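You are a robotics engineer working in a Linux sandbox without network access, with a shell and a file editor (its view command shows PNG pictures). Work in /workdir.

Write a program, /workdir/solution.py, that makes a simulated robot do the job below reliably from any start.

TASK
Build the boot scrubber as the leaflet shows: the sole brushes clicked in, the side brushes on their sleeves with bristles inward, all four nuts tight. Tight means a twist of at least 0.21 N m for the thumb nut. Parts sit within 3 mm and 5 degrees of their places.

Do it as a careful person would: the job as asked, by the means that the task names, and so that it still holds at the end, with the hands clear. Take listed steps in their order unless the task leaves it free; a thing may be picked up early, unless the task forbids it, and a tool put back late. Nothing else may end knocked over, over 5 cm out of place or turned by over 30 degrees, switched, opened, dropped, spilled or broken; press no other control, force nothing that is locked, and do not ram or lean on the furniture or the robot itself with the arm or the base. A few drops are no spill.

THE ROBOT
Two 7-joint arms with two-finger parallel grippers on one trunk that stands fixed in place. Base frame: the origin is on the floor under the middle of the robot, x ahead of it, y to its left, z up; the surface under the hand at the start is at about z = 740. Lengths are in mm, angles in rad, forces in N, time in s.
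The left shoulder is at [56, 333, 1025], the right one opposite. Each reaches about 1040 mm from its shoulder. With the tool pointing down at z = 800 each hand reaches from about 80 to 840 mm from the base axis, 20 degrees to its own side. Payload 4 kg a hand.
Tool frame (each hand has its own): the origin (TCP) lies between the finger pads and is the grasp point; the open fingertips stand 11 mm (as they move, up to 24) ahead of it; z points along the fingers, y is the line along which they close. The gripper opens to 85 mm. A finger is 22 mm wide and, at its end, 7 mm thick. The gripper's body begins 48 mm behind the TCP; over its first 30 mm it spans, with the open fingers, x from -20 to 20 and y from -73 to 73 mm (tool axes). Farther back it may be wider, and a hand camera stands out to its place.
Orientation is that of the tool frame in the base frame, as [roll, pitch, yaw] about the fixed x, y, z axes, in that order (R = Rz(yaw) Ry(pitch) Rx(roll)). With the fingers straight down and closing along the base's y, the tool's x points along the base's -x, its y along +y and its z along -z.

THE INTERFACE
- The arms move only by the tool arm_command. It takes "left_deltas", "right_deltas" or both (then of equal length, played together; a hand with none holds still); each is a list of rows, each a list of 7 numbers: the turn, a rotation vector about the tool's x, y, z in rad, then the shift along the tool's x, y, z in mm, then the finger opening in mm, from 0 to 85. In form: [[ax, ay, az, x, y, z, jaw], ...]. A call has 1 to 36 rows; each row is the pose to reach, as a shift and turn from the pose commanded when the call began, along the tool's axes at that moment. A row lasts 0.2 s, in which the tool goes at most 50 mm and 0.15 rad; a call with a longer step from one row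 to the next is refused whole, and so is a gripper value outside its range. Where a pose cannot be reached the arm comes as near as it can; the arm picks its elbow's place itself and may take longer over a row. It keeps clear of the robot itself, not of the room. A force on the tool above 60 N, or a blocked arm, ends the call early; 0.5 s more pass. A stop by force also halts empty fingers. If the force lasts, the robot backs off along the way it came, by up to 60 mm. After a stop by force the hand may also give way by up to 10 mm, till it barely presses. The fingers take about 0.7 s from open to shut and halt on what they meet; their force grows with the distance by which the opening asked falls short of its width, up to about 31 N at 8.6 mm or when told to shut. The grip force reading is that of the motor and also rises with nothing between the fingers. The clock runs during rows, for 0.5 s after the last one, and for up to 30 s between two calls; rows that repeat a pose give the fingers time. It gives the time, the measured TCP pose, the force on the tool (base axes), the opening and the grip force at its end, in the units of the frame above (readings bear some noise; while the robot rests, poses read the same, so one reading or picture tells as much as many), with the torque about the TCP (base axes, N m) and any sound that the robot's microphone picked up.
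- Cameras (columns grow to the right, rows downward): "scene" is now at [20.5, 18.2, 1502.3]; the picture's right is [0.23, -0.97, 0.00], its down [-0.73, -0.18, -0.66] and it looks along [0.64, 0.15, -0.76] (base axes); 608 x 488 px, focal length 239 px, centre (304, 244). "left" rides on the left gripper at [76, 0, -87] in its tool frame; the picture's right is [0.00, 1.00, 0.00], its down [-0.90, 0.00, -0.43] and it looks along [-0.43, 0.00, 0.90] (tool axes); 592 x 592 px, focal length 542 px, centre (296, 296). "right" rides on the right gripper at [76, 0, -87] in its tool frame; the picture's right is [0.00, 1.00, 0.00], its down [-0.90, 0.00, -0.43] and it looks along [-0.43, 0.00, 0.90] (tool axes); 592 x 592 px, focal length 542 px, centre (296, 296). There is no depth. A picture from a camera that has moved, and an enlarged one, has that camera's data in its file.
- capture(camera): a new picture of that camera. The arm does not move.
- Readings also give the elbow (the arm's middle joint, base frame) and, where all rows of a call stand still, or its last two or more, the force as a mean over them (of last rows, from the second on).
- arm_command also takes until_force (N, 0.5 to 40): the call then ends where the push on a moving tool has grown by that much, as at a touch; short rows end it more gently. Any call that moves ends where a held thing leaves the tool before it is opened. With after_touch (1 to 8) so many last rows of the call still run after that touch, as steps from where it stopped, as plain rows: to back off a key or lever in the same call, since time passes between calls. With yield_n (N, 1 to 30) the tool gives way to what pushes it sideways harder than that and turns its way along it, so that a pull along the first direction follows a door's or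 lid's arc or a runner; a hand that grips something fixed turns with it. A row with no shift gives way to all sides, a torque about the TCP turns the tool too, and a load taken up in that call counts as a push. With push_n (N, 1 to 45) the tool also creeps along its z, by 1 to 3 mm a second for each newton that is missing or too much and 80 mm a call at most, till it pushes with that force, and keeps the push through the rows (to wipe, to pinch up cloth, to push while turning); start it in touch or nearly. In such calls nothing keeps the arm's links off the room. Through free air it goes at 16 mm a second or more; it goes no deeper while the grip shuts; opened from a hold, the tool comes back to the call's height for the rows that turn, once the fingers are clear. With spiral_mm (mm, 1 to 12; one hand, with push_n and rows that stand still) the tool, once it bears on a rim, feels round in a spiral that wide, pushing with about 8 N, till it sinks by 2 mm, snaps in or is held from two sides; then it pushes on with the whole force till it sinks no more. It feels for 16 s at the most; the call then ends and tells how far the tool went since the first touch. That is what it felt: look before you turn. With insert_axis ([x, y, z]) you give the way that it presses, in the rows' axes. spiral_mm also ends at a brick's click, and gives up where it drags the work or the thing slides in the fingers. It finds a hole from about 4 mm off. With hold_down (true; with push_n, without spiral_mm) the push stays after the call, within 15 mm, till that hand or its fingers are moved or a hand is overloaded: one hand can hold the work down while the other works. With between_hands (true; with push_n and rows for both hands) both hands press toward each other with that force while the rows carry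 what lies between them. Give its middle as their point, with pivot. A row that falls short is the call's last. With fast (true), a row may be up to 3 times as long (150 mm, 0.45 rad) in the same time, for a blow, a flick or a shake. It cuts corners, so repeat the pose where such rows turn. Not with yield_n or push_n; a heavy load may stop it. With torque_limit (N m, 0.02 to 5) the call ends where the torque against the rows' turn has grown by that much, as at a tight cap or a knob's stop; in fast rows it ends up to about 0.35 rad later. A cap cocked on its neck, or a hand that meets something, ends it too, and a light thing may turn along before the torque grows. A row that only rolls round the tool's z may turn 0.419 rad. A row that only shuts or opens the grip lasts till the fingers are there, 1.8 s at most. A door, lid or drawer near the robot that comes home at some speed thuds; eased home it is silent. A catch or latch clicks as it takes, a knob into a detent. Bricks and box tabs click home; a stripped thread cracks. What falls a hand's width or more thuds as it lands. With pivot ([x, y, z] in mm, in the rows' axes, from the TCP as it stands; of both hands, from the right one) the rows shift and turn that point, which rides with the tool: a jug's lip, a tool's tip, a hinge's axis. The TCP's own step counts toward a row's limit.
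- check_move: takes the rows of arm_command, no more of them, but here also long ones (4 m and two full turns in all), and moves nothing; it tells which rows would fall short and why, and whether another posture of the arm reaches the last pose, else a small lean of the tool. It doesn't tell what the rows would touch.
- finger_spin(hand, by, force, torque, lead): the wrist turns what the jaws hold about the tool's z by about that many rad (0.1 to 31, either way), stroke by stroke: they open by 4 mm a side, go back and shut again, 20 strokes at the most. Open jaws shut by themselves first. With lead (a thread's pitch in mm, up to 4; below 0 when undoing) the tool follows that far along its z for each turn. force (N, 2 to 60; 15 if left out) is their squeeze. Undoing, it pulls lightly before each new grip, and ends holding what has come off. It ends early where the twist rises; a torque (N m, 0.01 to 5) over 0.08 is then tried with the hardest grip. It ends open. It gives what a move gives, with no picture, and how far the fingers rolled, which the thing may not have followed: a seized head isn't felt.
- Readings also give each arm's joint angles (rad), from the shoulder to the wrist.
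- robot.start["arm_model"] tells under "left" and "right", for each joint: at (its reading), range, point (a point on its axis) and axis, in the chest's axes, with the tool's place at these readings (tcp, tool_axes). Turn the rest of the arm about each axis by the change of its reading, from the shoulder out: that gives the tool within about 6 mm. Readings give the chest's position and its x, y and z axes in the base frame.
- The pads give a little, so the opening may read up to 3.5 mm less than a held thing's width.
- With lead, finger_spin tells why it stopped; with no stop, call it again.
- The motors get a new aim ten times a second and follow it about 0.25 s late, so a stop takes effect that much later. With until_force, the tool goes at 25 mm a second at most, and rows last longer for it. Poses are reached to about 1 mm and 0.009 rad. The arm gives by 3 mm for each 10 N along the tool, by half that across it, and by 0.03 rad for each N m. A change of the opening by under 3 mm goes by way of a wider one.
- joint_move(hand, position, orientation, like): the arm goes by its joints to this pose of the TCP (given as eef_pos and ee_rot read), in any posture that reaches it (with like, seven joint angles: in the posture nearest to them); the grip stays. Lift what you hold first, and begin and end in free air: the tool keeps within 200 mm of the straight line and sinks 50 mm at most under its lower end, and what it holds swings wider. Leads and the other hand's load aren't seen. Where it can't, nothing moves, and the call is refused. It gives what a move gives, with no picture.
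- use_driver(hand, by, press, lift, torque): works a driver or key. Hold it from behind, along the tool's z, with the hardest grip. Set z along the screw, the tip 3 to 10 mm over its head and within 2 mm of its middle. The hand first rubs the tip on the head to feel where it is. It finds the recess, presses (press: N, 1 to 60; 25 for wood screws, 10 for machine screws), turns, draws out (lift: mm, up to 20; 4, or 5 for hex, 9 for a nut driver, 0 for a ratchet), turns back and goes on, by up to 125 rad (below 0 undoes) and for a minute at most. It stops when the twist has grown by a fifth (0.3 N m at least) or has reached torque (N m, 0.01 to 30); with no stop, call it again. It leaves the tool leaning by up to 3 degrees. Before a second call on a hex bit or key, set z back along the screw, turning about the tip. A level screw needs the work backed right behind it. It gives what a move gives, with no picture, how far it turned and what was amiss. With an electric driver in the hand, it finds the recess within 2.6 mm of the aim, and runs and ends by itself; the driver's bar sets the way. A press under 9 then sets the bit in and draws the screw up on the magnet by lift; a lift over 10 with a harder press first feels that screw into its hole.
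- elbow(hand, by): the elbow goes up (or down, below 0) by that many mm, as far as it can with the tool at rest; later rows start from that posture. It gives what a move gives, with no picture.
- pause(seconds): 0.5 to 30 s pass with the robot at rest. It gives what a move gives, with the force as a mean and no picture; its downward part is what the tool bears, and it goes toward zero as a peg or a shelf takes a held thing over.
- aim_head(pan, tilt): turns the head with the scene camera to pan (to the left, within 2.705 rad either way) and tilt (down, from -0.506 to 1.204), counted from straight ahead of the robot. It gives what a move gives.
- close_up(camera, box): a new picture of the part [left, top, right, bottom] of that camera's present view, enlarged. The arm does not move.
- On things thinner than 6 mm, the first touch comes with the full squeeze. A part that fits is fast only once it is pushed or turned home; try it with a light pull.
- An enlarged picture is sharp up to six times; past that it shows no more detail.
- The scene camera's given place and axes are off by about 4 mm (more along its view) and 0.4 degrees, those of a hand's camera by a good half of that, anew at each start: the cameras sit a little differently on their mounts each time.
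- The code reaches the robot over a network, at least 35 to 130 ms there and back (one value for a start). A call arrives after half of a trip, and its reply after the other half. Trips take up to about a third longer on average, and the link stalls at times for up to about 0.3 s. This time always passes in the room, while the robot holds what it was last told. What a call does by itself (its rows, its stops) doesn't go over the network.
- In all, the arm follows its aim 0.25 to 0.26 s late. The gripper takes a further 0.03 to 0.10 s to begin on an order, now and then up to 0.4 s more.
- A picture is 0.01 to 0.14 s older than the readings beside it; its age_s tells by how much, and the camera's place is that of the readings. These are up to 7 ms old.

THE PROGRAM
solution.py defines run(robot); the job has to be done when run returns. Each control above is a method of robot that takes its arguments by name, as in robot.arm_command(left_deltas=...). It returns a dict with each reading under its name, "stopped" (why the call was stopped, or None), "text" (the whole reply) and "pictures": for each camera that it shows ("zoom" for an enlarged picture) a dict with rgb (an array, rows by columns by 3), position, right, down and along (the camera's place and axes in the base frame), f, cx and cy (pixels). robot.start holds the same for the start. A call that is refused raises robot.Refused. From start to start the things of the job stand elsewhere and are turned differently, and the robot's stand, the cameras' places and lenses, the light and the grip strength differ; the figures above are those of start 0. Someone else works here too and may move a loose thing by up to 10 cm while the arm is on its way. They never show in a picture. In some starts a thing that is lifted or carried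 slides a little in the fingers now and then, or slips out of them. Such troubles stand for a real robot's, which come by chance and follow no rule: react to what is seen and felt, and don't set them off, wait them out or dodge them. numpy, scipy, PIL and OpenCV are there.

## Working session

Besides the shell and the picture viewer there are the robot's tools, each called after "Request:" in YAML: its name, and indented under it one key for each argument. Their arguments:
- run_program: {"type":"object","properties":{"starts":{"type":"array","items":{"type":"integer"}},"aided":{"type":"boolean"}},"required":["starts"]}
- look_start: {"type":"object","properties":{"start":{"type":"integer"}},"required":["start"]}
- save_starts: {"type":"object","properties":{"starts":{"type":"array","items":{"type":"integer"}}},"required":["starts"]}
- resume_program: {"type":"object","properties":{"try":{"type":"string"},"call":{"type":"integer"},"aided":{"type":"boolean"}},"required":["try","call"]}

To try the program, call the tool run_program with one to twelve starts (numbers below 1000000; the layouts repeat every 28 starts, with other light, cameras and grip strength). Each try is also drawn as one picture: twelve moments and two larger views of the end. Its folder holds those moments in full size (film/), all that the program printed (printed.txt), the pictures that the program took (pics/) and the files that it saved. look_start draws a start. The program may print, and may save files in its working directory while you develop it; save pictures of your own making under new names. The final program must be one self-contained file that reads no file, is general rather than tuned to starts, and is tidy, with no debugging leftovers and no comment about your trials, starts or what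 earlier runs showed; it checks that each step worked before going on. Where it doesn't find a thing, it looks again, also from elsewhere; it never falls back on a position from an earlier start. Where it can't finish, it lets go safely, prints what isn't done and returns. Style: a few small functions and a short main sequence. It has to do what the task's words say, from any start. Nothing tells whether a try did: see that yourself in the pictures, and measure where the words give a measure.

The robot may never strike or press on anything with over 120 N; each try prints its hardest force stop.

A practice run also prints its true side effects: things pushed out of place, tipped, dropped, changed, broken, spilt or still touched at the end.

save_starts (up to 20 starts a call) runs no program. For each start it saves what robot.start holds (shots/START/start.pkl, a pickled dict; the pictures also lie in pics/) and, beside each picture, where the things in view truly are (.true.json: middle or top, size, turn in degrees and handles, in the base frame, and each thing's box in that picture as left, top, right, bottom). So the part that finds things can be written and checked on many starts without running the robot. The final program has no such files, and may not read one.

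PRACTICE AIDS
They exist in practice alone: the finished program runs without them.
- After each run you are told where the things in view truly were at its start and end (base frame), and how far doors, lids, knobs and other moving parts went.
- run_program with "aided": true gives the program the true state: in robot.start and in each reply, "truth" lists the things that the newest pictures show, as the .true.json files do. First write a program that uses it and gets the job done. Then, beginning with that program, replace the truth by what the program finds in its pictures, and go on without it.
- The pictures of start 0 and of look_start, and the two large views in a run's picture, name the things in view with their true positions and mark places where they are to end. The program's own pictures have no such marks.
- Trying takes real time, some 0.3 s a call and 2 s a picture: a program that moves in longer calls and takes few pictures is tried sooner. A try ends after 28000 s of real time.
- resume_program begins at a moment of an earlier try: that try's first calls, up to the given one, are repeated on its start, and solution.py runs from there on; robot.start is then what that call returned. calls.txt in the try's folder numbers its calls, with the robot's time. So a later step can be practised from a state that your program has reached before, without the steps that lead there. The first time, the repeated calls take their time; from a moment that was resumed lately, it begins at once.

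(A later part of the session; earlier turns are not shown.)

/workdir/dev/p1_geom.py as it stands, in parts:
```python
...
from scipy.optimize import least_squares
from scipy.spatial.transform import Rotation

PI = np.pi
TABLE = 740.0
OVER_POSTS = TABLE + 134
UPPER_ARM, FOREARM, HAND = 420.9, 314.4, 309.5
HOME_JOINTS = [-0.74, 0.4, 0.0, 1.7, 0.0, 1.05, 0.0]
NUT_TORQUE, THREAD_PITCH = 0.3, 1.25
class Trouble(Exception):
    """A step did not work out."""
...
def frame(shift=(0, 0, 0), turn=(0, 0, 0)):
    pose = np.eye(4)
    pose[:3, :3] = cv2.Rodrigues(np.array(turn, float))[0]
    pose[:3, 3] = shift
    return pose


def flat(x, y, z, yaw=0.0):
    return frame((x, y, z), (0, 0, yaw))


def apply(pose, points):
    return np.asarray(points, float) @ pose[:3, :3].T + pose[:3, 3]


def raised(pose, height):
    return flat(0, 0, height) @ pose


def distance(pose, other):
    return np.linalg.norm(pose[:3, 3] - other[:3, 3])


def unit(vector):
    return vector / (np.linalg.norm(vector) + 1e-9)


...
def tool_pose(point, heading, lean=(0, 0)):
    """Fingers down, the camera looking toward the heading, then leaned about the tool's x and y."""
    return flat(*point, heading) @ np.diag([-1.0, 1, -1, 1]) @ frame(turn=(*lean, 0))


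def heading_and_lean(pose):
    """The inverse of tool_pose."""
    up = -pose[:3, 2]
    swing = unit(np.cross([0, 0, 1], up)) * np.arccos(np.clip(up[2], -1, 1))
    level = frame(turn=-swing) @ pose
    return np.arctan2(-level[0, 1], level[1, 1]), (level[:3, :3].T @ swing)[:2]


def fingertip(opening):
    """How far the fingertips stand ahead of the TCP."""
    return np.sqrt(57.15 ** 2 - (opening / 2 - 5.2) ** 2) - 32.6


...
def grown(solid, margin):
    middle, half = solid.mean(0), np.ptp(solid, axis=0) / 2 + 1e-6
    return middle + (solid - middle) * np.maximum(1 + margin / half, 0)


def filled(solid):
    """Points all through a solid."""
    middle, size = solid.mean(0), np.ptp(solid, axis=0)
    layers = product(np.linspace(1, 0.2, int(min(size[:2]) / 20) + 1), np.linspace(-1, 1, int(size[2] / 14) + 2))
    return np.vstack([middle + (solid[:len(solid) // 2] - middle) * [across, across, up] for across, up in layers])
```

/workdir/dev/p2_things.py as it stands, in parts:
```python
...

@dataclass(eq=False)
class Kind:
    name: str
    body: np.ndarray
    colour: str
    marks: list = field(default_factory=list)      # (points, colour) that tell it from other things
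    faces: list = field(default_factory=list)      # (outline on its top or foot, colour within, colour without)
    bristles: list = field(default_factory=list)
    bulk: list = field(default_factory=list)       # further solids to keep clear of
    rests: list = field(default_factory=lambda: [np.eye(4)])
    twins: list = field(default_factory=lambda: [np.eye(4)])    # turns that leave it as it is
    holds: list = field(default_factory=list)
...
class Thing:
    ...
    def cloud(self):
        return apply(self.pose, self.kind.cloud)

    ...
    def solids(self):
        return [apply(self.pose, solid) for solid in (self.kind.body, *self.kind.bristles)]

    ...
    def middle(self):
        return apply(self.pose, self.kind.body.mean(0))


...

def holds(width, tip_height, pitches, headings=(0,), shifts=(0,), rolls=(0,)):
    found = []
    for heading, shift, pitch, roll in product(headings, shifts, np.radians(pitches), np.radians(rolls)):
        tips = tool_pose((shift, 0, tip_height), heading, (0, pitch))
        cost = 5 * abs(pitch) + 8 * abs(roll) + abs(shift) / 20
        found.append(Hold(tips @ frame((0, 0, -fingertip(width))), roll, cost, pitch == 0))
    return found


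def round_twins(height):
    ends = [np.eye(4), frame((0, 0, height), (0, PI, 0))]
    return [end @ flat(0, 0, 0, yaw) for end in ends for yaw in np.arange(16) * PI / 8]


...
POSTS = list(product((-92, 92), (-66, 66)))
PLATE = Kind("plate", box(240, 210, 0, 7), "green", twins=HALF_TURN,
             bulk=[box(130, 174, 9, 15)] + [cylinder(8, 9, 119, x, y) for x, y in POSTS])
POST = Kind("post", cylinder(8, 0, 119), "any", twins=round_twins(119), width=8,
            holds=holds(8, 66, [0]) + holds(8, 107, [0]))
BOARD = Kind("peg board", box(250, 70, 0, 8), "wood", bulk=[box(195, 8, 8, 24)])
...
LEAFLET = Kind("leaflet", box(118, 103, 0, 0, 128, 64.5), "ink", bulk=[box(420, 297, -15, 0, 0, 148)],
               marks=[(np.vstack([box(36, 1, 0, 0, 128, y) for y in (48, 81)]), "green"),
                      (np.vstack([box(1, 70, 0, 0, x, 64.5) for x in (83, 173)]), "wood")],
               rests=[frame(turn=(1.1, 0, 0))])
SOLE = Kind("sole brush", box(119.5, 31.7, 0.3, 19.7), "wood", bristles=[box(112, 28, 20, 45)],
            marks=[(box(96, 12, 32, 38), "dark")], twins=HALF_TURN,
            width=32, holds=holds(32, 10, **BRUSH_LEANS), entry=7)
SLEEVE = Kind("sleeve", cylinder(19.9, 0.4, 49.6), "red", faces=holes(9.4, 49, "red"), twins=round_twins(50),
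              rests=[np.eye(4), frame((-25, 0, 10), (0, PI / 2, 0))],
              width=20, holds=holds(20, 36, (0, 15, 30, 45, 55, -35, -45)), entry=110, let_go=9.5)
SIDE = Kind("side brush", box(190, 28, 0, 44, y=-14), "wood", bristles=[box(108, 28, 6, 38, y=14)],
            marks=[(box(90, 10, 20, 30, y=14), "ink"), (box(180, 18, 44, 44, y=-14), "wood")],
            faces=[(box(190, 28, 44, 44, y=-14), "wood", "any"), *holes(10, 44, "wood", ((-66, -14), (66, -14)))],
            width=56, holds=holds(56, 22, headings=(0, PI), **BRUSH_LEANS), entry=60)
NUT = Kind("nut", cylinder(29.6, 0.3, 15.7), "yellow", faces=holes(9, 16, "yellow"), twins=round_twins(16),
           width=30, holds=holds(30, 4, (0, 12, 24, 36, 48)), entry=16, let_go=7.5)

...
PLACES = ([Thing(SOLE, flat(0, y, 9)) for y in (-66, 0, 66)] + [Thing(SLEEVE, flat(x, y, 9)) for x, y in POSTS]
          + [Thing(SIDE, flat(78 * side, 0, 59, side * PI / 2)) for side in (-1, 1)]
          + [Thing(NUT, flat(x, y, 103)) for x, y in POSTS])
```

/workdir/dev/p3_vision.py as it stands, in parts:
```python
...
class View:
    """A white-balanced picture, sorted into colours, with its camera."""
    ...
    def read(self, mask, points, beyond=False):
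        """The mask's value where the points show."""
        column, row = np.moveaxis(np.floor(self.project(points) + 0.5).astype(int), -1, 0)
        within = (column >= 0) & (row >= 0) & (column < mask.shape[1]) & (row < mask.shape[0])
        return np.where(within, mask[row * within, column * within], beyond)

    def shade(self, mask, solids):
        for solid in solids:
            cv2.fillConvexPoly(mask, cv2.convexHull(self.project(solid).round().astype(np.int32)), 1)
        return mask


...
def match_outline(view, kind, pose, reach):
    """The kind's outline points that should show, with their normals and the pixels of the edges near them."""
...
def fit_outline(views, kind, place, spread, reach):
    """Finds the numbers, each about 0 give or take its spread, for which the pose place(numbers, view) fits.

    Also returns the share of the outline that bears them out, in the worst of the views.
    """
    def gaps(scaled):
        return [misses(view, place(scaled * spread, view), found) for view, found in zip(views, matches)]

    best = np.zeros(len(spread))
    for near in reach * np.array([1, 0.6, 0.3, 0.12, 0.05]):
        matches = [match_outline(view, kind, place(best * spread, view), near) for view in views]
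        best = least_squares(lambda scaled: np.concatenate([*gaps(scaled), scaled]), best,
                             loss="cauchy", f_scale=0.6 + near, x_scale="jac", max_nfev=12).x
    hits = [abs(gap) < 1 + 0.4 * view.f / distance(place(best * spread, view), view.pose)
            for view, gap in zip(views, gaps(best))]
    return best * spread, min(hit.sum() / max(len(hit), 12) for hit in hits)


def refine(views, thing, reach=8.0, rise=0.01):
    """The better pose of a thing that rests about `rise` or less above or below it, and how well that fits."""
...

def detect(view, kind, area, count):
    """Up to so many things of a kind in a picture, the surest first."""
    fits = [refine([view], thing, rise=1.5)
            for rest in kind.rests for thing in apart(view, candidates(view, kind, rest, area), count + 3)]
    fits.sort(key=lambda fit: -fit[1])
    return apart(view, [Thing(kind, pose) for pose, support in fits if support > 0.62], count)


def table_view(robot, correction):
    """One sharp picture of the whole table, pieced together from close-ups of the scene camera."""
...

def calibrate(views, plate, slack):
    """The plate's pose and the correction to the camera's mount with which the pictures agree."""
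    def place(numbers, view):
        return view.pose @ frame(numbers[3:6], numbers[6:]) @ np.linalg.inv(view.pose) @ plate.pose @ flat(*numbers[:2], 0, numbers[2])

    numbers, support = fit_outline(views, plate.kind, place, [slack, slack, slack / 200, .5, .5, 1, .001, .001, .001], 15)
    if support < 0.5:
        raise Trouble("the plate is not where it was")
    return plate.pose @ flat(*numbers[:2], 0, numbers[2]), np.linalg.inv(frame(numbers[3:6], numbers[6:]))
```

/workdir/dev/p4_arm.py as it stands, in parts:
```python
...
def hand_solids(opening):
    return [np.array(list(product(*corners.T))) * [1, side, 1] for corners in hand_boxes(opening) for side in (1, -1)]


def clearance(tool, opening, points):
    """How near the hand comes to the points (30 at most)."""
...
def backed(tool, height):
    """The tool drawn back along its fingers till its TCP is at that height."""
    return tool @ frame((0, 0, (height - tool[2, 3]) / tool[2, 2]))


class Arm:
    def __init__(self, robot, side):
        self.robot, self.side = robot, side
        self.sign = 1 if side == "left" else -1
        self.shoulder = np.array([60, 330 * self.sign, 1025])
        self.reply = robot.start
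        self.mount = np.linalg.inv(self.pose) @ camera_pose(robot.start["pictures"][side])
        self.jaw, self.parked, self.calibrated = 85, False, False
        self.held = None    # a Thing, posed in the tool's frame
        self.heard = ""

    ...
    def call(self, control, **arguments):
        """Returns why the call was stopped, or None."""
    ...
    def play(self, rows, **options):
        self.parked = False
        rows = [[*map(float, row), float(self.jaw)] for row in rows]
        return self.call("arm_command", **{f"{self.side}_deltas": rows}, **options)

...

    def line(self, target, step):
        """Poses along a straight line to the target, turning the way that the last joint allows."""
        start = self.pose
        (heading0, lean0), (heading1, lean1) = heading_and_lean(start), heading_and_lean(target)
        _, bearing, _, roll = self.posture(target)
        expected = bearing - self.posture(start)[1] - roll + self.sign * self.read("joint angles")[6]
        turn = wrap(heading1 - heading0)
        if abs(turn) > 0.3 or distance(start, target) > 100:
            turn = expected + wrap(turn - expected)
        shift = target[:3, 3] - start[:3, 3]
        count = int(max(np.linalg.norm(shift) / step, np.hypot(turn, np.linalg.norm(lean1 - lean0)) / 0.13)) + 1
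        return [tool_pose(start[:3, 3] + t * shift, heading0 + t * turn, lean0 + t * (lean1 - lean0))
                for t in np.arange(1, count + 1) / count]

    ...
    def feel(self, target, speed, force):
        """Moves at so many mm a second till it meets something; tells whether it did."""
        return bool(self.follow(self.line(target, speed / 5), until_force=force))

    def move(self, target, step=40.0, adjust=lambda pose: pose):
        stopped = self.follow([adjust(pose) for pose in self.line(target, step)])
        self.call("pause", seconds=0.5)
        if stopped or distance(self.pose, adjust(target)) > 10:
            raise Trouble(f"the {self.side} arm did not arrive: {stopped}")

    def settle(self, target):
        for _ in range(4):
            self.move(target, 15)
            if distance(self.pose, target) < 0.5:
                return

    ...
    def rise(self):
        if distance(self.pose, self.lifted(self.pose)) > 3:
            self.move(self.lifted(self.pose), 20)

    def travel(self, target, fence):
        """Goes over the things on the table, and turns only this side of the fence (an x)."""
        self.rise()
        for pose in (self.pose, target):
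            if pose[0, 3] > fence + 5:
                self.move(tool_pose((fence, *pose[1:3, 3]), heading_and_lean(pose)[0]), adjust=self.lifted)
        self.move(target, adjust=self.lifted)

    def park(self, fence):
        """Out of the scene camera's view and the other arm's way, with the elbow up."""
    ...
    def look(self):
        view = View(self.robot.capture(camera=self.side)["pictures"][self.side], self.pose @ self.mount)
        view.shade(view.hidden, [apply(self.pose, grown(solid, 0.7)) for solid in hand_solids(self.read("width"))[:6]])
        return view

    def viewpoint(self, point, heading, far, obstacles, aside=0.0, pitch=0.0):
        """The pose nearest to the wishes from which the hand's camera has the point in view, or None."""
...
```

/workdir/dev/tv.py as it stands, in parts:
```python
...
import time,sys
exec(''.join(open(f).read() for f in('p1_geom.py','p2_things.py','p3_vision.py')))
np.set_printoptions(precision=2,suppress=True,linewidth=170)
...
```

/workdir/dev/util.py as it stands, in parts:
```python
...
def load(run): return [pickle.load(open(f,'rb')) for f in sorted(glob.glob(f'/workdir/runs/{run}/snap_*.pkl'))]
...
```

```bash
cd /workdir/dev && python - <<'E'
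s=open('p2_things.py').read()
a=s.index('@dataclass(eq=False)\nclass Hold'); b=s.index('@dataclass(eq=False)\nclass Thing')
s=s[:a]+'''@dataclass(eq=False)
class Hold:
    """A way to grip, as poses of the tool in the thing's frame. Closing fingers square a thing that they meet aslant."""
    cost: float
    meeting: np.ndarray
    closed: np.ndarray
    opening: float
    upright: bool


'''+s[b:]
a=s.index('def holds('); b=s.index('def round_twins')
s=s[:a]+'''def holds(width, heights, pitches=(0,), headings=(0,), shifts=(0,), rolls=(0,)):
    """Grips with the fingertips at those heights over a thing's foot, the cheapest first."""
    found = []
    for height, heading, shift, pitch, roll in product(heights, headings, shifts, np.radians(pitches), np.radians(rolls)):
        opening = width + 13 + 50 * abs(roll)
        tips = flat(shift, 0, max(height, 3 + 11 * abs(np.sin(pitch)) + (opening / 2 + 7) * abs(roll)))
        tool = tool_pose((0, 0, 0), heading, (0, pitch)) @ frame((0, 0, -fingertip(width)))
        cost = 5 * abs(pitch) + 8 * abs(roll) + abs(shift) / 20 + abs(height - heights[0]) / 10
        found.append(Hold(cost, tips @ frame(turn=(roll, 0, 0)) @ tool, tips @ tool, opening, pitch == 0))
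    return sorted(found, key=lambda hold: hold.cost)


'''+s[b:]
s=s.replace("holds(8, 66, [0]) + holds(8, 107, [0])","holds(8, (66, 107))").replace("holds(32, 10,","holds(32, (11, 15),").replace("holds(20, 36, (0, 15, 30, 45, 55, -35, -45))","holds(20, [36], (0, 15, 30, 45, 55, -45, -55))").replace("holds(56, 22,","holds(56, [22],").replace("holds(30, 4,","holds(30, [4],")
open('p2_things.py','w').write(s)
s=open('p3_vision.py').read()
a=s.index('    best = np.zeros(len(spread))'); b=s.index('    hits = [')
s=s[:a]+'''    def residuals(scaled):
        miss = np.concatenate(gaps(scaled)) / (0.6 + near)
        return np.r_[(0.6 + near) * np.sign(miss) * np.sqrt(np.log1p(miss ** 2)), scaled]

    best = np.zeros(len(spread))
    for near in reach * np.array([1, 0.6, 0.3, 0.12, 0.05]):
        matches = [match_outline(view, kind, place(best * spread, view), near) for view in views]
        best = least_squares(residuals, best, x_scale="jac", max_nfev=12).x
'''+s[b:]
s=s.replace("def detect(view, kind, area, count):","def detect(view, kind, area, count, rise):").replace("rise=1.5)","rise=rise)")
open('p3_vision.py','w').write(s)
E
cat > p5_plan.py <<'E'


# ---------------------------------------------------------------- the table and what is on it

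class Job:
    def __init__(self, robot):
        self.robot = robot
        self.arms = [Arm(robot, "left"), Arm(robot, "right")]
        self.head_correction = np.eye(4)
        self.plate, self.extent, self.surveyed = None, None, False
        self.fixtures, self.loose = [], []
        self.filled, self.tight = [], []

    def at(self, place, height=0.0):
        return Thing(place.kind, raised(self.plate.pose @ place.pose, height))

    def open_places(self, kind=None):
        return [place for place in PLACES if place not in self.filled and kind in (None, place.kind)]

    @property
    def built(self):
        """The plate, with what is on it counted as hiding its outline."""
        return replace(PLATE, bristles=[solid for place in self.filled for solid in place.solids])

    @property
    def fence(self):
        """The x up to which a hand may turn freely in front of the leaflet."""
        tall = [thing.cloud[thing.cloud[:, 2] > OVER_POSTS - 10, 0].min() for thing in self.fixtures if thing.kind is LEAFLET]
        return min(tall, default=np.inf) - 110

    def obstacles(self, *but):
        things = [self.plate, *self.fixtures, *self.loose, *map(self.at, self.filled)]
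        return np.vstack([thing.cloud for thing in things if thing not in but])

    def use(self, arm):
        for other in self.arms:
            if other is not arm:
                other.park(self.fence)
        return arm


def find_plate(job, view):
    found = detect(view, job.built, WORK_AREA, 1, rise=1.0)
    if not found:
        return False
    pose = found[0].pose
    if job.plate and pose[:2, 0] @ job.plate.pose[:2, 0] < 0:
        pose = pose @ flat(0, 0, 0, PI)
    job.plate = Thing(PLATE, raised(pose, TABLE - pose[2, 3]))
    return True


def survey(job):
    """Parks the arms and finds everything anew with the scene camera."""
    for arm in job.arms:
        arm.park(job.fence)
    for pan in (0, 0.25, -0.25):
        job.robot.aim_head(pan=pan, tilt=0.95)
        view = table_view(job.robot, job.head_correction)
        if find_plate(job, view):
            break
    else:
        raise Trouble("the plate is not to be seen")
    if all(arm.calibrated for arm in job.arms):
        measure_plate(job)
        correction = calibrate([view], Thing(job.built, job.plate.pose), 0.001, 2)[1]
        job.head_correction, view.pose = job.head_correction @ correction, view.pose @ correction
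    job.fixtures = detect(view, LEAFLET, WORK_AREA, 1, rise=0.1) + detect(view, BOARD, WORK_AREA, 1, rise=0.1)
    job.loose = []
    add_loose(job, view, rise=0.1)
    job.surveyed = True
    if job.extent is None:
        points = job.obstacles(*job.fixtures[:1])[:, :2]
        job.extent = np.array([points.min(0), points.max(0)])


def add_loose(job, view, rise):
    """Adds the parts in a picture that aren't yet known, and aren't just drawn on the leaflet."""
    view.shade(view.hidden, [solid for thing in [*job.loose, *map(job.at, job.filled)] for solid in thing.solids[:1]])
    drawn = view.shade(np.zeros_like(view.hidden), [apply(thing.pose, LEAFLET.bulk[0]) for thing in job.fixtures if thing.kind is LEAFLET])
    for kind in (SIDE, SOLE, SLEEVE, NUT):
        missing = len(job.open_places(kind)) - sum(thing.kind is kind for thing in job.loose)
        if missing > 0:
            found = detect(view, kind, WORK_AREA, missing + 1, rise)
            job.loose += [thing for thing in found if not view.read(drawn, np.r_[thing.middle[:2], TABLE])][:missing]


def search(job, kind):
    """Looks the table over with the hand cameras till a part of this kind turns up."""
    low, high = job.extent + [[0], [0]]
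    spots = [np.array([x, y, TABLE]) for y in np.linspace(low[1], high[1], 5) for x in np.linspace(low[0] + 50, high[0], 3)]
    for spot in [job.plate.middle, *spots]:
        arm = job.arms[int(spot[1] < 0)]
        tool = arm.viewpoint(spot, arm.facing(spot), 420, job.obstacles(), pitch=0.4)
        if tool is not None:
            job.use(arm).travel(tool, job.fence)
            add_loose(job, arm.look(), rise=1.5)
            if any(thing.kind is kind for thing in job.loose):
                return
    raise Trouble(f"no {kind.name} is to be found")


def plate_views(job, arm, wishes):
    """Pictures of the plate, each wished as a turn of the hand, a distance, a shift aside and a pitch."""
    views = []
    for turn, far, aside, pitch in wishes:
        tool = arm.viewpoint(job.plate.middle, arm.facing(job.plate.middle) + turn, far, job.obstacles(), aside, pitch)
        if tool is not None:
            job.use(arm).travel(tool, job.fence)
            views.append(arm.look())
    if len(views) < len(wishes) * 0.6:
        raise Trouble(f"the {arm.side} hand can't get a view of the plate")
    return views


def calibrate_hand(job, arm):
    views = plate_views(job, arm, [(-2.2, 400, 70, 0), (-1.4, 300, -50, 0.4), (-0.4, 420, -90, 0),
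                                   (0.4, 300, 50, 0.2), (1.4, 400, 90, 0.5), (2.2, 310, -50, 0)])
    job.plate.pose, correction = calibrate(views, job.plate, 10, 1)
    arm.mount, arm.calibrated = arm.mount @ correction, True


def measure_plate(job):
    arm = job.arms[int(job.plate.middle[1] < 0)]
    check_plate(job, plate_views(job, arm, [(-0.8, 380, 0, 0.2), (0.8, 380, 0, 0.2)]), reach=15)


def check_plate(job, views, reach=3.0):
    pose, support = refine(views, Thing(job.built, job.plate.pose), reach)
    if support < 0.5:
        raise Trouble("the plate is not where it was")
    job.plate.pose = pose


# ---------------------------------------------------------------- planning

@dataclass
class Grip:
    cost: float
    arm: Arm
    hold: Hold
    twin: np.ndarray


def best_grip(arm, thing, hold, obstacles, picking):
    """The cheapest turn in which the arm can take up (or put down) the thing in this hold, or None."""
    reachable, own = [], thing.cloud
    for twin in thing.kind.twins:
        tool = thing.pose @ twin @ (hold.meeting if picking else hold.closed)
        if tool[2, 2] < -0.5 and abs(tool[2, 1]) < 0.3:
            over = raised(tool, OVER_POSTS - thing.pose[2, 3])
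            poses = [tool, over, backed(tool, LOOK_HEIGHT)][:2 + picking]
            reachable.append((max(map(arm.strain, poses)), twin, poses))
    best, hand = None, np.vstack(hand_solids(hold.opening))
    for strain, twin, poses in sorted(reachable, key=lambda entry: entry[0]):
        if strain == np.inf or best and best.cost < strain + 0.1:
            break
        room = min(clearance(pose, hold.opening, obstacles) for pose in poses)
        if room > 3 and clearance(poses[0], hold.opening, own) > 1 and apply(poses[0], hand)[:, 2].min() > own[:, 2].min() + 1.5:
            cost = strain + 8 / room - 8 / 30
            best = best if best and best.cost < cost else Grip(cost, arm, hold, twin)
    return best


def direct_plan(job, thing, place):
    """The cheapest (cost, grip to take up, grip to put down) with the fingers straight down, or None."""
    best, obstacles = None, job.obstacles(thing)
    for hold, arm in product([hold for hold in thing.kind.holds if hold.upright], job.arms):
        if best and best[0] < hold.cost + 0.8:
            break
        pick = best_grip(arm, thing, hold, obstacles, True)
        put = pick and best_grip(arm, job.at(place, place.kind.let_go), hold, obstacles, False)
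        if put and (not best or hold.cost + pick.cost + put.cost < best[0]):
            best = (hold.cost + pick.cost + put.cost, pick, put)
    return best


def free_spots(job, thing, obstacles):
    """Poses on the table with room for the thing to stand, the roomiest and handiest first."""
    low, high = job.extent + np.array([[1], [-1]]) * thing.kind.size / 2
    grid = np.mgrid[low[0]:min(high[0], job.fence + 30, 740):25, low[1]:high[1]:25].reshape(2, -1).T
    room = KDTree(obstacles[:, :2]).query(grid)[0] - thing.kind.size / 2
    cost = 200 / room.clip(1, 70) + np.hypot(grid[:, 0] - 560, grid[:, 1] - thing.middle[1] / 2) / 200
    yaws = [0] if thing.kind.round else np.arange(8) * PI / 4
    return [flat(*grid[k], TABLE, yaw) for k in np.argsort(cost) if room[k] > 8 for yaw in yaws]


def find_spot(job, thing, grip, obstacles, places):
    """A spot to put the thing down in this grip, from where it can go to one of the places (if any are given)."""
    for pose in free_spots(job, thing, obstacles):
        spot = Thing(thing.kind, pose)
        put = best_grip(grip.arm, spot, grip.hold, obstacles, False)
        if put and any(best_grip(arm, spot, thing.kind.holds[0], obstacles, True) for arm in job.arms):
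            if not places or any(direct_plan(job, spot, place) for place in places):
                return spot, put
    return None


def relay_plan(job, thing, places=(), keep_free=()):
    """A grip that takes the thing up in any hold, a better spot for it and the grip there, or None."""
    obstacles, picks = job.obstacles(thing), []
    for hold, arm in product(thing.kind.holds, job.arms):
        if len(picks) < 8 and (pick := best_grip(arm, thing, hold, obstacles, True)):
            picks.append(pick)
    for pick in sorted(picks, key=lambda pick: pick.cost + pick.hold.cost):
        if found := find_spot(job, thing, pick, np.vstack([obstacles, *keep_free]), places):
            return pick, *found
    return None


def plate_strain(job, pose):
    """The cost of the open place that is hardest to reach, were the plate there."""
    def strain(place):
        tool = pose @ place.pose @ place.kind.holds[0].closed
        over = raised(tool, OVER_POSTS - TABLE - place.pose[2, 3])
        return min(arm.strain(tool_pose(over[:3, 3], arm.facing(over[:3, 3]))) for arm in job.arms)

    return max(strain(place) for place in PLACES if place not in (job.tight if place.kind is NUT else job.filled))


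def pull_plan(job):
    """The best pull by a post, straight away from the plate's middle: the post, the shift, the ground swept, what is on it."""
    plans = []
    for (x, y), length in product(POSTS, range(30, 260, 20)):
        post = Thing(POST, job.plate.pose @ flat(x, y, 0))
        shift = flat(*length * unit((post.middle - job.plate.middle) * [1, 1, 0]))
        strain, end = plate_strain(job, shift @ job.plate.pose), apply(shift @ job.plate.pose, PLATE.body)
        if strain == np.inf or (end[:, :2] < job.extent[0] - 20).any() or (end[:, :2] > job.extent[1] + 20).any():
            continue
        swept = np.vstack([job.plate.cloud + share * shift[:3, 3] for share in (0, 0.5, 1)])
        ground = KDTree(swept[:, :2])
        in_way = [thing for thing in job.fixtures + job.loose
                  if ground.query(thing.cloud[:, :2])[0].min() < 25 and (thing.middle - job.plate.middle) @ shift[:3, 3] > -40 * length]
        if all(thing in job.loose for thing in in_way):
            plans.append((length / 60 + strain + 1.5 * len(in_way), post, shift, swept, in_way))
    if not plans:
        raise Trouble("the plate can't be brought within reach")
    return min(plans, key=lambda plan: plan[0])[1:]
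E
cat > p6_job.py <<'E'


# ---------------------------------------------------------------- handling

def sight(job, thing, view):
    """Finds the thing in a hand camera's picture; tells whether it is about where it was taken to be."""
    found = detect(view, thing.kind, (thing.middle[:2] - 130, thing.middle[:2] + 130), 3, rise=1.5)
    others = [other for other in job.loose + [job.at(place) for place in job.filled] if other is not thing]
    found = [one for one in found if all(np.linalg.norm(one.middle - other.middle) > 20 for other in others)]
    if not found:
        raise Trouble(f"a {thing.kind.name} is not where it was")
    seen = min(found, key=lambda one: np.linalg.norm(one.middle - thing.middle))
    corners = apply(thing.pose, thing.kind.body)
    gap, thing.pose = min(((abs(apply(seen.pose @ twin, thing.kind.body) - corners).max(), seen.pose @ twin)
                           for twin in thing.kind.twins), key=lambda entry: entry[0])
    return gap < 16


def take(job, thing, grip):
    """Takes the thing up. False if it turned out to stand elsewhere, so that the plan must be made anew."""
    arm, kind = job.use(grip.arm), thing.kind

    def tool(back=0.0):
        return thing.pose @ grip.twin @ grip.hold.meeting @ frame((0, 0, -back))

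    arm.jaw = grip.hold.opening
    arm.travel(backed(tool(), LOOK_HEIGHT), job.fence)
    views = [arm.look()]
    if not sight(job, thing, views[0]):
        return False
    arm.move(tool(50), 25)
    pose, support = refine(views + [arm.look()], thing, reach=3, rise=3)
    if support < 0.5:
        raise Trouble(f"a {kind.name} is not where it was")
    thing.pose = pose
    arm.settle(tool(42))
    if arm.feel(tool(), 25, 8):
        raise Trouble(f"the fingers met something on their way to a {kind.name}")
    arm.settle(tool())
    arm.grip(0)
    if not arm.holds(kind):
        raise Trouble(f"the fingers missed a {kind.name}")
    job.loose.remove(thing)
    arm.held, arm.hold = Thing(kind, np.linalg.inv(grip.hold.closed)), grip.hold
    arm.rise()
    return True


def check_hold(arm, view):
    """Measures how the thing sits in the fingers."""
    def place(numbers, _):
        return arm.pose @ frame(numbers[:3], numbers[3:]) @ arm.held.pose

    for reach in (3, 12):
        numbers, support = fit_outline([view], arm.held.kind, place, [reach / 3, .2, reach / 3, .002, reach / 300, .002], reach)
        if support > 0.6:
            arm.held.pose = frame(numbers[:3], numbers[3:]) @ arm.held.pose
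            return
    raise Trouble(f"a {arm.held.kind.name} has shifted too far in the fingers")


def let_go(arm):
    arm.grip(arm.held.kind.width + 13)
    arm.rise()


def set_down(job, spot, grip):
    arm = grip.arm

    def tool(height):
        return raised(spot.pose @ grip.twin @ np.linalg.inv(arm.held.pose), height)

    arm.travel(tool(0), job.fence)
    arm.move(tool(30), 20)
    check_hold(arm, arm.look())
    arm.feel(tool(5), 25, 6) or arm.feel(tool(-4), 6, 3)
    let_go(arm)
    job.loose.append(spot)


def relay(job, thing, **wishes):
    """Moves a thing to a better spot; tells whether there was one."""
    plan = relay_plan(job, thing, **wishes)
    if plan and take(job, thing, plan[0]):
        set_down(job, *plan[1:])
    return bool(plan)


def insert(job, place, grip):
    """Brings the held part down on its place. It is let go only once it is there."""
    arm, kind = grip.arm, place.kind

    def tool(height):
        return job.at(place, height).pose @ grip.twin @ np.linalg.inv(arm.held.pose)

    def height():
        return (arm.pose @ arm.held.pose @ np.linalg.inv(grip.twin))[2, 3] - job.at(place).pose[2, 3]

    arm.travel(tool(0), job.fence)
    for _ in range(3):
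        arm.move(tool(kind.entry + 14), 25)
        view = arm.look()
        check_hold(arm, view)
        arm.settle(tool(kind.entry + 4))
        arm.heard = ""
        met = arm.feel(tool(max(kind.entry - 10, kind.let_go - 3)), 6, 6)
        if met and height() > kind.entry - 3.5:
            arm.play([np.zeros(6)] * 3, push_n=8, spiral_mm=4)
            met = height() > kind.entry - 3.5
        if not met and height() > kind.let_go + 8:
            met = arm.feel(raised(arm.pose, kind.let_go + 5 - height()), 25, 10)
        if not met and height() > kind.let_go - 2:
            arm.feel(raised(arm.pose, kind.let_go - 3 - height()), 6, 6)
        if height() < kind.let_go + 2.5 and (kind is not SOLE or "snap" in arm.heard):
            return let_go(arm)
    raise Trouble(f"a {kind.name} would not go into its place")


def confirm(job, place, arm):
    """Looks that a part sits in its place."""
    tool = arm.viewpoint(job.at(place).middle, heading_and_lean(arm.pose)[0], 250, job.obstacles())
    if tool is not None:
        arm.travel(tool, job.fence)
    view = arm.look()
    expected = job.at(place, place.kind.let_go * (place.kind is NUT and place not in job.tight))
    pose, support = refine([view], expected, reach=3, rise=1)
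    if support < 0.45 or distance(pose, expected.pose) > 4:
        raise Trouble(f"a {place.kind.name} is not in its place")
    if place not in job.filled:
        job.filled.append(place)
    check_plate(job, [view])


def bring_plate_near(job):
    """One step toward having the plate within reach: clears the way, or pulls it by a post."""
    post, shift, swept, in_way = pull_plan(job)
    if in_way:
        if not any(relay(job, thing, keep_free=[swept]) for thing in in_way):
            raise Trouble("the plate's way can't be cleared")
        return
    obstacles = job.obstacles(job.plate)
    grips = [best_grip(arm, post, hold, obstacles, True) for hold, arm in product(POST.holds, job.arms)]
    grips = [grip for grip in grips if grip and grip.arm.strain(shift @ post.pose @ grip.twin @ grip.hold.closed) < np.inf]
    if not grips:
        raise Trouble("no hand can pull the plate")
    grip = min(grips, key=lambda grip: grip.cost + grip.hold.cost)
    arm, tool = job.use(grip.arm), post.pose @ grip.twin @ grip.hold.closed
    arm.jaw = 40
    arm.travel(backed(tool, LOOK_HEIGHT), job.fence)
    check_plate(job, [arm.look()])
    if not arm.feel(tool, 25, 8):
        arm.grip(0)
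    if not arm.holds(POST):
        raise Trouble("the fingers missed the post")
    arm.feel(shift @ arm.pose, 25, 35)
    arm.move(arm.pose)
    arm.grip(40)
    job.surveyed = False


def advance(job, kind):
    """One step toward fitting a part of this kind."""
    places = job.open_places(kind)
    things = [thing for thing in job.loose if thing.kind is kind]
    if plate_strain(job, job.plate.pose) == np.inf:
        return bring_plate_near(job)
    if not things:
        return search(job, kind)
    plans = [(plan, thing, place) for thing, place in product(things, places) if (plan := direct_plan(job, thing, place))]
    if plans:
        (_, pick, put), thing, place = min(plans, key=lambda entry: entry[0][0])
        if take(job, thing, pick):
            insert(job, place, put)
            confirm(job, place, put.arm)
    elif not any(relay(job, thing, places=places) for thing in things):
        neighbours = [other for other in job.loose if 0 < np.linalg.norm(other.middle - things[0].middle) < 130]
        if not any(relay(job, other, keep_free=[grown(things[0].cloud, 40)]) for other in neighbours):
            raise Trouble(f"no hand can get at a {kind.name}")


def tighten(job, place):
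    nut = job.at(place, NUT.let_go)
    grips = [grip for arm in job.arms if (grip := best_grip(arm, nut, NUT.holds[0], job.obstacles(), False))]
    if not grips:
        return bring_plate_near(job)
    grip = min(grips, key=lambda grip: grip.cost)
    arm = job.use(grip.arm)
    arm.jaw = grip.hold.opening
    confirm(job, place, arm)
    tool = job.at(place, NUT.let_go - 1).pose @ grip.twin @ grip.hold.closed
    arm.travel(tool, job.fence)
    if arm.feel(tool, 25, 8):
        raise Trouble("the fingers met something on their way to a nut")
    arm.settle(tool)
    for _ in range(8):
        arm.call("finger_spin", hand=arm.side, by=31, lead=THREAD_PITCH, torque=NUT_TORQUE)
        if "stopped:" in arm.reply["text"]:
            break
    arm.jaw, twisted = arm.read("width"), "rose to the torque" in arm.reply["text"]
    arm.rise()
    if not twisted:
        raise Trouble("a nut would not tighten")
    job.tight.append(place)


def recover(job):
    """Frees the hands after a step went wrong."""
    job.surveyed = False
    for arm in job.arms:
        if arm.held:
            arm.rise()
            thing = Thing(arm.held.kind, arm.pose @ arm.held.pose)
            found = find_spot(job, thing, Grip(0, arm, arm.hold, np.eye(4)), job.obstacles(), ())
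            if found:
                set_down(job, *found)
        elif arm.jaw == 0:
            arm.grip(min(arm.read("width") + 13, 85))


def persist(job, finished, step, *arguments):
    """Repeats a step till its aim is reached, looking at the whole table anew after any trouble."""
    troubles = 0
    for _ in range(40):
        try:
            if finished():
                return
            if not job.surveyed:
                recover(job)
                survey(job)
            step(job, *arguments)
        except Trouble as trouble:
            print("trouble:", trouble)
            troubles, job.surveyed = troubles + 1, False
            if troubles > 6:
                raise
    raise Trouble("the job is not getting on")


def run(robot):
    job = Job(robot)
    try:
        for arm in job.arms:
            persist(job, lambda: arm.calibrated, calibrate_hand, arm)
        job.surveyed = False
        for kind in (SOLE, SLEEVE, SIDE, NUT):
            persist(job, lambda: not job.open_places(kind), advance, kind)
        for place in PLACES[-4:]:
            persist(job, lambda: place in job.tight, tighten, place)
        print("The boot scrubber is built.")
    except Trouble:
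        print("Not done:", [place.kind.name for place in job.open_places()], 4 - len(job.tight), "nuts not tight")
    for arm in job.arms:
        arm.park(job.fence)
E
python - <<'E'
s=open('p1_geom.py').read()
s=s.replace("OVER_POSTS = TABLE + 134\n","OVER_POSTS, LOOK_HEIGHT = TABLE + 134, TABLE + 175\nWORK_AREA = ((230, -720), (1050, 720))\n").replace("from scipy.spatial.transform","from scipy.spatial import KDTree\nfrom scipy.spatial.transform")
open('p1_geom.py','w').write(s)
s=open('p3_vision.py').read()
a=s.index('def calibrate(')
s=s[:a]+'''def calibrate(views, plate, plate_slack, mount_slack):
    """The plate's pose and the correction to the camera's mount with which the pictures agree."""
    def moved(numbers):
        return plate.pose @ flat(*numbers[:2], 0, numbers[2])

    def place(numbers, view):
        return view.pose @ frame(numbers[3:6], numbers[6:]) @ np.linalg.inv(view.pose) @ moved(numbers)

    spread = np.r_[plate_slack * np.array([1, 1, 0.005]), mount_slack * np.array([.5, .5, 1, .001, .001, .001])]
    numbers, support = fit_outline(views, plate.kind, place, spread, 15)
    if support < 0.5:
        raise Trouble("the plate is not where it was")
    return moved(numbers), np.linalg.inv(frame(numbers[3:6], numbers[6:]))
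'''
open('p3_vision.py','w').write(s)
s=open('p4_arm.py').read()
s=s.replace('''    def line(self''','''    def facing(self, point):
        """The heading that leaves the last joint in the middle of its range."""
        return np.arctan2(*(point - self.shoulder)[1::-1]) + PI

    def line(self''').replace("self.held = None    # a Thing, posed in the tool's frame","self.held, self.hold = None, None    # the Thing is posed in the tool's frame")
open('p4_arm.py','w').write(s)
E
cat > log.py <<'E'


# ---- DEV HOOKS
import pickle, time, builtins, traceback, os
np.set_printoptions(precision=2, suppress=True, linewidth=200)
LOG = open('log.txt', 'w'); ST = dict(n=0, clock=0, depth=0, truth={})
def log(*a):
    LOG.write(f"{ST['clock']:7.1f} " + ' ' * ST['depth'] + ' '.join(str(x) for x in a) + '\n'); LOG.flush()
def pz(p):
    if p[2, 2] < -0.3:
        h, l = heading_and_lean(p); return f"{p[:3,3].round(1)} h{np.degrees(h):.1f} l{np.degrees(l).round(1)}"
    return f"{p[:3,3].round(2)} y{np.degrees(np.arctan2(-p[0,1],p[1,1])):.2f} t{np.degrees(np.arccos(min(1,p[2,2]))):.0f}"
def show(a):
    if isinstance(a, Thing): return f"<{a.kind.name} {pz(a.pose)}>"
    if isinstance(a, Grip): return f"<{a.arm.side} c{a.cost:.1f} hold {pz(a.hold.meeting)}>"
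    if isinstance(a, Arm): return a.side
    if isinstance(a, Kind): return a.name
    return ''
def traced(name):
    f = globals()[name]
    def g(*a, **k):
        log('>', name, *[s for s in map(show, a) if s]); ST['depth'] += 1; t = time.process_time()
        try: r = f(*a, **k)
        except Trouble as e: log('!! TROUBLE', e); raise
        finally: ST['depth'] -= 1
        if name == 'survey':
            for t in [a[0].plate] + a[0].fixtures + a[0].loose: log('   ', show(t))
        if name in ('check_plate', 'calibrate_hand'): log('    plate', pz(a[0].plate.pose))
        if name == 'check_hold': log('    held dev', (a[0].held.pose @ a[0].hold.closed)[:3, 3], np.degrees(cv2.Rodrigues((a[0].held.pose @ a[0].hold.closed)[:3, :3])[0].ravel()))
        return r
    globals()[name] = g
for _n in 'survey search calibrate_hand measure_plate check_plate sight take check_hold set_down relay insert confirm bring_plate_near tighten recover'.split():
    if _n in globals(): traced(_n)
_vi = View.__init__
def _view(self, picture, pose):
    _vi(self, picture, pose); ST['n'] += 1; self.id = ST['n']
    cv2.imwrite(f'v{self.id:03d}.png', picture['rgb'][..., ::-1])
    pickle.dump(dict(pose=pose, f=picture['f'], cx=picture['cx'], cy=picture['cy'], tool=ST.get('tool'), width=ST.get('width'), truth=ST.get('lasttruth')), open(f'v{self.id:03d}.pkl', 'wb'))
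View.__init__ = _view
_fo = fit_outline; FITS = []
def fit_outline(views, kind, place, spread, reach):
    n, sup = _fo(views, kind, place, spread, reach)
    FITS.append(dict(ids=[v.id for v in views], kind=kind.name, poses=[place(n, v) for v in views], cams=[v.pose for v in views], sup=sup, det=ST.get('det')))
    if not ST.get('det'): log('  fit', kind.name, [v.id for v in views], f'sup {sup:.2f}', np.array(n).round(3).tolist())
    return n, sup
_de = detect
def detect(view, kind, *a, **k):
    ST['det'] = 1; i = len(FITS); r = _de(view, kind, *a, **k); ST['det'] = 0
    log('  detect', kind.name, view.id, len(r), sorted([round(float(f['sup']), 2) for f in FITS[i:]])[::-1]); return r
class Spy:
    def __init__(s, r): s.r = r; s.start = r.start; s.Refused = r.Refused; s.k = 0
    def __getattr__(s, name):
        def f(**k):
            r = getattr(s.r, name)(**k); s.k += 1
            if r.get('clock') is not None: ST['clock'] = r['clock']; ST['last'] = r
            side = k.get('hand') or next((x[:-7] for x in k if x.endswith('_deltas')), None)
            if name == 'capture':
                ST['lasttruth'] = r.get('truth'); c = k['camera']; l = ST.get('last')
                if c != 'scene': ST['tool'] = frame(l[c + '_eef_pos'], Rotation.from_euler('xyz', l[c + '_ee_rot']).as_rotvec()); ST['width'] = l[c + '_width']
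            extra = [l[:170] for l in r['text'].split('\n') if l.startswith(('stop', 'heard', 'the ', 'fingers', 'strokes')) or 'short' in l]
            if side:
                p = frame(r[side + '_eef_pos'], Rotation.from_euler('xyz', r[side + '_ee_rot']).as_rotvec())
                log(f'. #{s.k}', side[0], name[:5], len(k.get(side + '_deltas', [])), {a: b for a, b in k.items() if a in ('until_force', 'push_n', 'torque_limit')} or '', pz(p), 'F', r[side + '_contact_force'], 'w', r[side + '_width'], 'q', np.round(r[side + '_joint angles'], 1).tolist(), *extra)
            elif extra and name == 'pause': log('. pause', *extra)
            return r
        return f
_run = run
def run(robot):
    try: _run(Spy(robot))
    except Exception: log(traceback.format_exc()); print(traceback.format_exc()[-600:])
    finally: pickle.dump(FITS, open('fits.pkl', 'wb')); log('cpu', time.process_time())
E
cat > mk.sh <<'E'
#!/bin/sh
# mk.sh [extra files]  -> solution.py
cd /workdir/dev && cat p1_geom.py p2_things.py p3_vision.py p4_arm.py p5_plan.py p6_job.py "$@" > ../solution.py && python -m py_compile ../solution.py && wc -l ../solution.py
E
chmod +x mk.sh; ./mk.sh log.py
cat > tp.py <<'E'
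"""offline planning test on the 28 true layouts"""
import json,pickle,time,sys
exec(''.join(open(f'/workdir/dev/{f}.py').read() for f in('p1_geom','p2_things','p3_vision','p4_arm','p5_plan','p6_job')))
np.set_printoptions(precision=0,suppress=True)
KN={'scrubber plate':PLATE,'leaflet':LEAFLET,'sole brush':SOLE,'spacer sleeve':SLEEVE,'side brush':SIDE,'thumb nut':NUT}
class R: Refused=KeyError
def make(s):
    r=R(); r.start=pickle.load(open(f'/workdir/shots/{s}/start.pkl','rb')); job=Job(r); th={}
    for c in ['scene','left','right']:
        for t in json.load(open(f'/workdir/shots/{s}/pics/000_{c}.true.json'))['things']: th[(t['name'],tuple(t['centre']))]=t
    for t in th.values():
        k=KN[t['name']]; p=flat(*t['centre'][:2],t['foot_top_z'][0],np.radians(t['yaw'])*(not k.round or t['tilt']>0))
        if t['tilt']: p=p@k.rests[1]
        if k is LEAFLET: job.fixtures.append(Thing(k,p@flat(0,-96,0)@k.rests[0]))
        elif k is PLATE: job.plate=Thing(k,p)
        else: job.loose.append(Thing(k,p))
    P=job.obstacles(*job.fixtures)[:,:2]; job.extent=np.array([P.min(0),P.max(0)])
    return job
out=[]
def lean(g): h,l=heading_and_lean(g.hold.meeting); return '' if abs(l).max()<.01 else str(np.degrees(l))
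def take(job,thing,g): job.loose.remove(thing); out.append(g.arm.side[0].upper()+lean(g)); return True
def set_down(job,spot,g): job.loose.append(spot); out[-1]+=f'->{spot.kind.name[:4]}{spot.pose[:2,3]}'
def insert(job,place,g): out[-1]+=':'+place.kind.name[:2]
def confirm(job,place,arm): job.filled.append(place)
def bring_plate_near(job):
    post,shift,swept,in_way=pull_plan(job)
    if in_way:
        if not any(relay(job,t,keep_free=[swept]) for t in in_way): raise Trouble('way')
        return
    job.plate.pose=shift@job.plate.pose; out.append(f'PULL{shift[:2,3]}')
if __name__=='__main__':
  for s in map(int,sys.argv[1:]) if sys.argv[1:] else range(28):
    job=make(s); out.clear(); t=time.time()
    try:
        for kind in (SOLE,SLEEVE,SIDE,NUT):
            for _ in range(20):
                if job.open_places(kind) and any(t.kind is kind for t in job.loose): advance(job,kind)
    except Trouble as e: out.append(f'TROUBLE {e}')
    print(s,f'{time.time()-t:.0f}s',*out,flush=True)
E
timeout 550 python tp.py
```

```text
1154 ../solution.py
0 2s L:so L:so L[-8.  0.]:so L:sl L:sl L:sl L[ 0. 15.]->slee[566. 296.] L:sl R:si R:si R:nu L:nu L:nu L:nu
1 2s L:so R:so L[8. 0.]:so R:sl L:sl R[ 0. 30.]->slee[568. 131.] L:sl L[ 0. 30.]->slee[568. 131.] R:sl R:si R[15. -0.]:si R:nu R:nu R:nu R[ 0. 12.]->nut[ 558. -328.] R:nu
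2 2s R:so L:so L:so L:sl R:sl L:sl L->slee[557.  67.] R:sl R:si R[-8.  0.]:si R:nu R:nu R:nu R[ 0. 12.]->nut[ 647. -193.] R:nu
3 2s L:so L:so L[15.  0.]->sole[490. 181.] R:so L:sl R:sl L:sl L[ 0. 15.]->slee[530. 146.] R:sl R:si R:si R:nu R:nu R[ 0. 24.]->nut[ 470. -239.] R:nu R[ 0. 12.]->nut[ 445. -214.] L:nu
4 1s L->slee[488. 374.] L[ 0. 15.]->slee[738. 424.] TROUBLE way
5 3s L:so L:so L[8. 0.]:so L:sl L:sl L:sl L[ 0. 15.]->slee[635. 301.] L:sl R:si R[-15.   0.]->side[ 530. -254.] L[15.  0.]:si R:nu L:nu R->nut[ 500. -184.] L:nu R->nut[550. -84.] L:nu
6 3s L->sole[539. 458.] PULL[-21.  21.] L:so L:so L:so L:sl L:sl L:sl L:sl R:si L:si R:nu R:nu R->nut[ 569. -137.] L:nu R->nut[ 569. -112.] L:nu
7 1s R:so L:so L:so L:sl L:sl L:sl R[ 0. 15.]->slee[556. 196.] L:sl R:si L:si R:nu R:nu R[ 0. 12.]->nut[696. -64.] R:nu R[ 0. 12.]->nut[ 571. -239.] R:nu
8 2s L:so L:so L[-15.   0.]->sole[516. 101.] R:so L:sl L:sl L->slee[556.  66.] R:sl L->slee[556.  91.] R:sl R:si R[8. 0.]:si R:nu R:nu R[ 0. 12.]->nut[ 571. -344.] R:nu R[ 0. 12.]->nut[571.  56.] R:nu
9 1s L:so L:so R:so L:sl L:sl L:sl L:sl R:si R:si R:nu R:nu R:nu L[ 0. 12.]->nut[ 529. -172.] L:nu
10 2s L:so L:so L[15.  0.]:so L:sl L:sl L:sl L:sl R:si R:si R:nu R[ 0. 12.]->nut[ 553. -150.] R:nu R[ 0. 12.]->nut[ 553. -150.] R:nu R[ 0. 12.]->nut[ 528. -175.] L:nu
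11 2s L:so R:so L:so L:sl R:sl R:sl L[ 0. 15.]->slee[563. 114.] R:sl R:si R[-15.   0.]:si R:nu R:nu R:nu R[ 0. 36.]->nut[ 628. -346.] R:nu
12 2s PULL[-8. 29.] L:so L:so L[8. 0.]:so L:sl L:sl R:sl L:sl L:si R->side[ 439. -181.] L:si R:nu R:nu R[ 0. 12.]->nut[ 533. -136.] L:nu R[ 0. 12.]->nut[ 533. -161.] L:nu
13 2s L:so L:so L:so L:sl L:sl L:sl L[ 0. 55.]->slee[571. 274.] L:sl L:si R:si R:nu R:nu R[ 0. 12.]->nut[ 561. -161.] R:nu R[ 0. 12.]->nut[686. -36.] R:nu
14 2s L:so L:so L[8. 0.]:so L:sl L:sl L[ 0. 15.]->slee[569. 107.] L:sl L[ 0. 30.]->slee[569. 107.] R:sl R:si R[15. -0.]:si R:nu R:nu R:nu R[ 0. 12.]->nut[ 659. -228.] R:nu
15 2s L:so L:so L:so L:sl L:sl L:sl L->slee[442. 237.] R:sl R:si R[8. 0.]:si R:nu R:nu R[ 0. 24.]->nut[ 557. -172.] R:nu R[ 0. 12.]->nut[ 532. -172.] L:nu
16 1s L:so L:so R[15.  0.]:so L:sl R:sl L:sl L[ 0. 15.]->slee[556. 149.] R:sl R:si R:si R:nu R:nu R:nu
17 2s L:so L:so L[ 8. 12.]->sole[568. 278.] L:so L:sl L:sl L:sl L:sl R:si R:si R:nu R:nu R:nu R->nut[ 498. -192.] L:nu
18 1s L:so R:so L[-15.   0.]:so L:sl R:sl L:sl TROUBLE no hand can get at a sleeve
19 1s R->nut[ 466. -375.] TROUBLE way
20 2s L:so L:so L[8. 0.]:so L:sl L:sl L:sl L->slee[551. 151.] R:sl R:si R:si R:nu R:nu R[ 0. 24.]->nut[ 541. -234.] R:nu R[ 0. 12.]->nut[ 516. -234.] R:nu
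21 1s L:so L:so R[-15.   0.]:so L:sl L:sl L:sl TROUBLE no hand can get at a sleeve
22 4s L->side[643. 362.] R->nut[ 738. -293.] PULL[-128.  -79.] L:so L[-8.  0.]:so L[-15.   0.]:so L:sl L:sl L->slee[498. 192.] R:sl L->slee[598.  92.] R:sl R:si L->side[568. 237.] R[-15.   0.]:si R:nu R:nu R:nu R[ 0. 12.]->nut[ 563. -293.] R:nu
23 2s L:so L:so R[-8.  0.]:so R:sl L:sl L:sl L->slee[524. 160.] R:sl R:si R:si R:nu R:nu R:nu R[ 0. 12.]->nut[364. -50.] L:nu
24 2s L:so L:so R:so L:sl L:sl R:sl L[ 0. 55.]->slee[460. 217.] R:sl R:si R:si L:nu R:nu R:nu R->nut[ 425. -118.] L:nu
25 2s L->sole[551. 482.] PULL[-90.  -4.] L:so L:so L[-8.  0.]:so L:sl L:sl L:sl L:sl R:si R:si R:nu R:nu R:nu R[ 0. 12.]->nut[ 531. -163.] L:nu
26 1s L->sole[724. 270.] TROUBLE way
27 2s L:so L:so R:so L:sl L:sl L[ 0. 15.]->slee[558. 261.] L:sl R[ 0. 15.]->slee[558. 261.] L:sl R:si R:si R:nu R:nu L[ 0. 12.]->nut[723. 126.] L:nu R[ 0. 12.]->nut[ 548. -199.] R:nu
```

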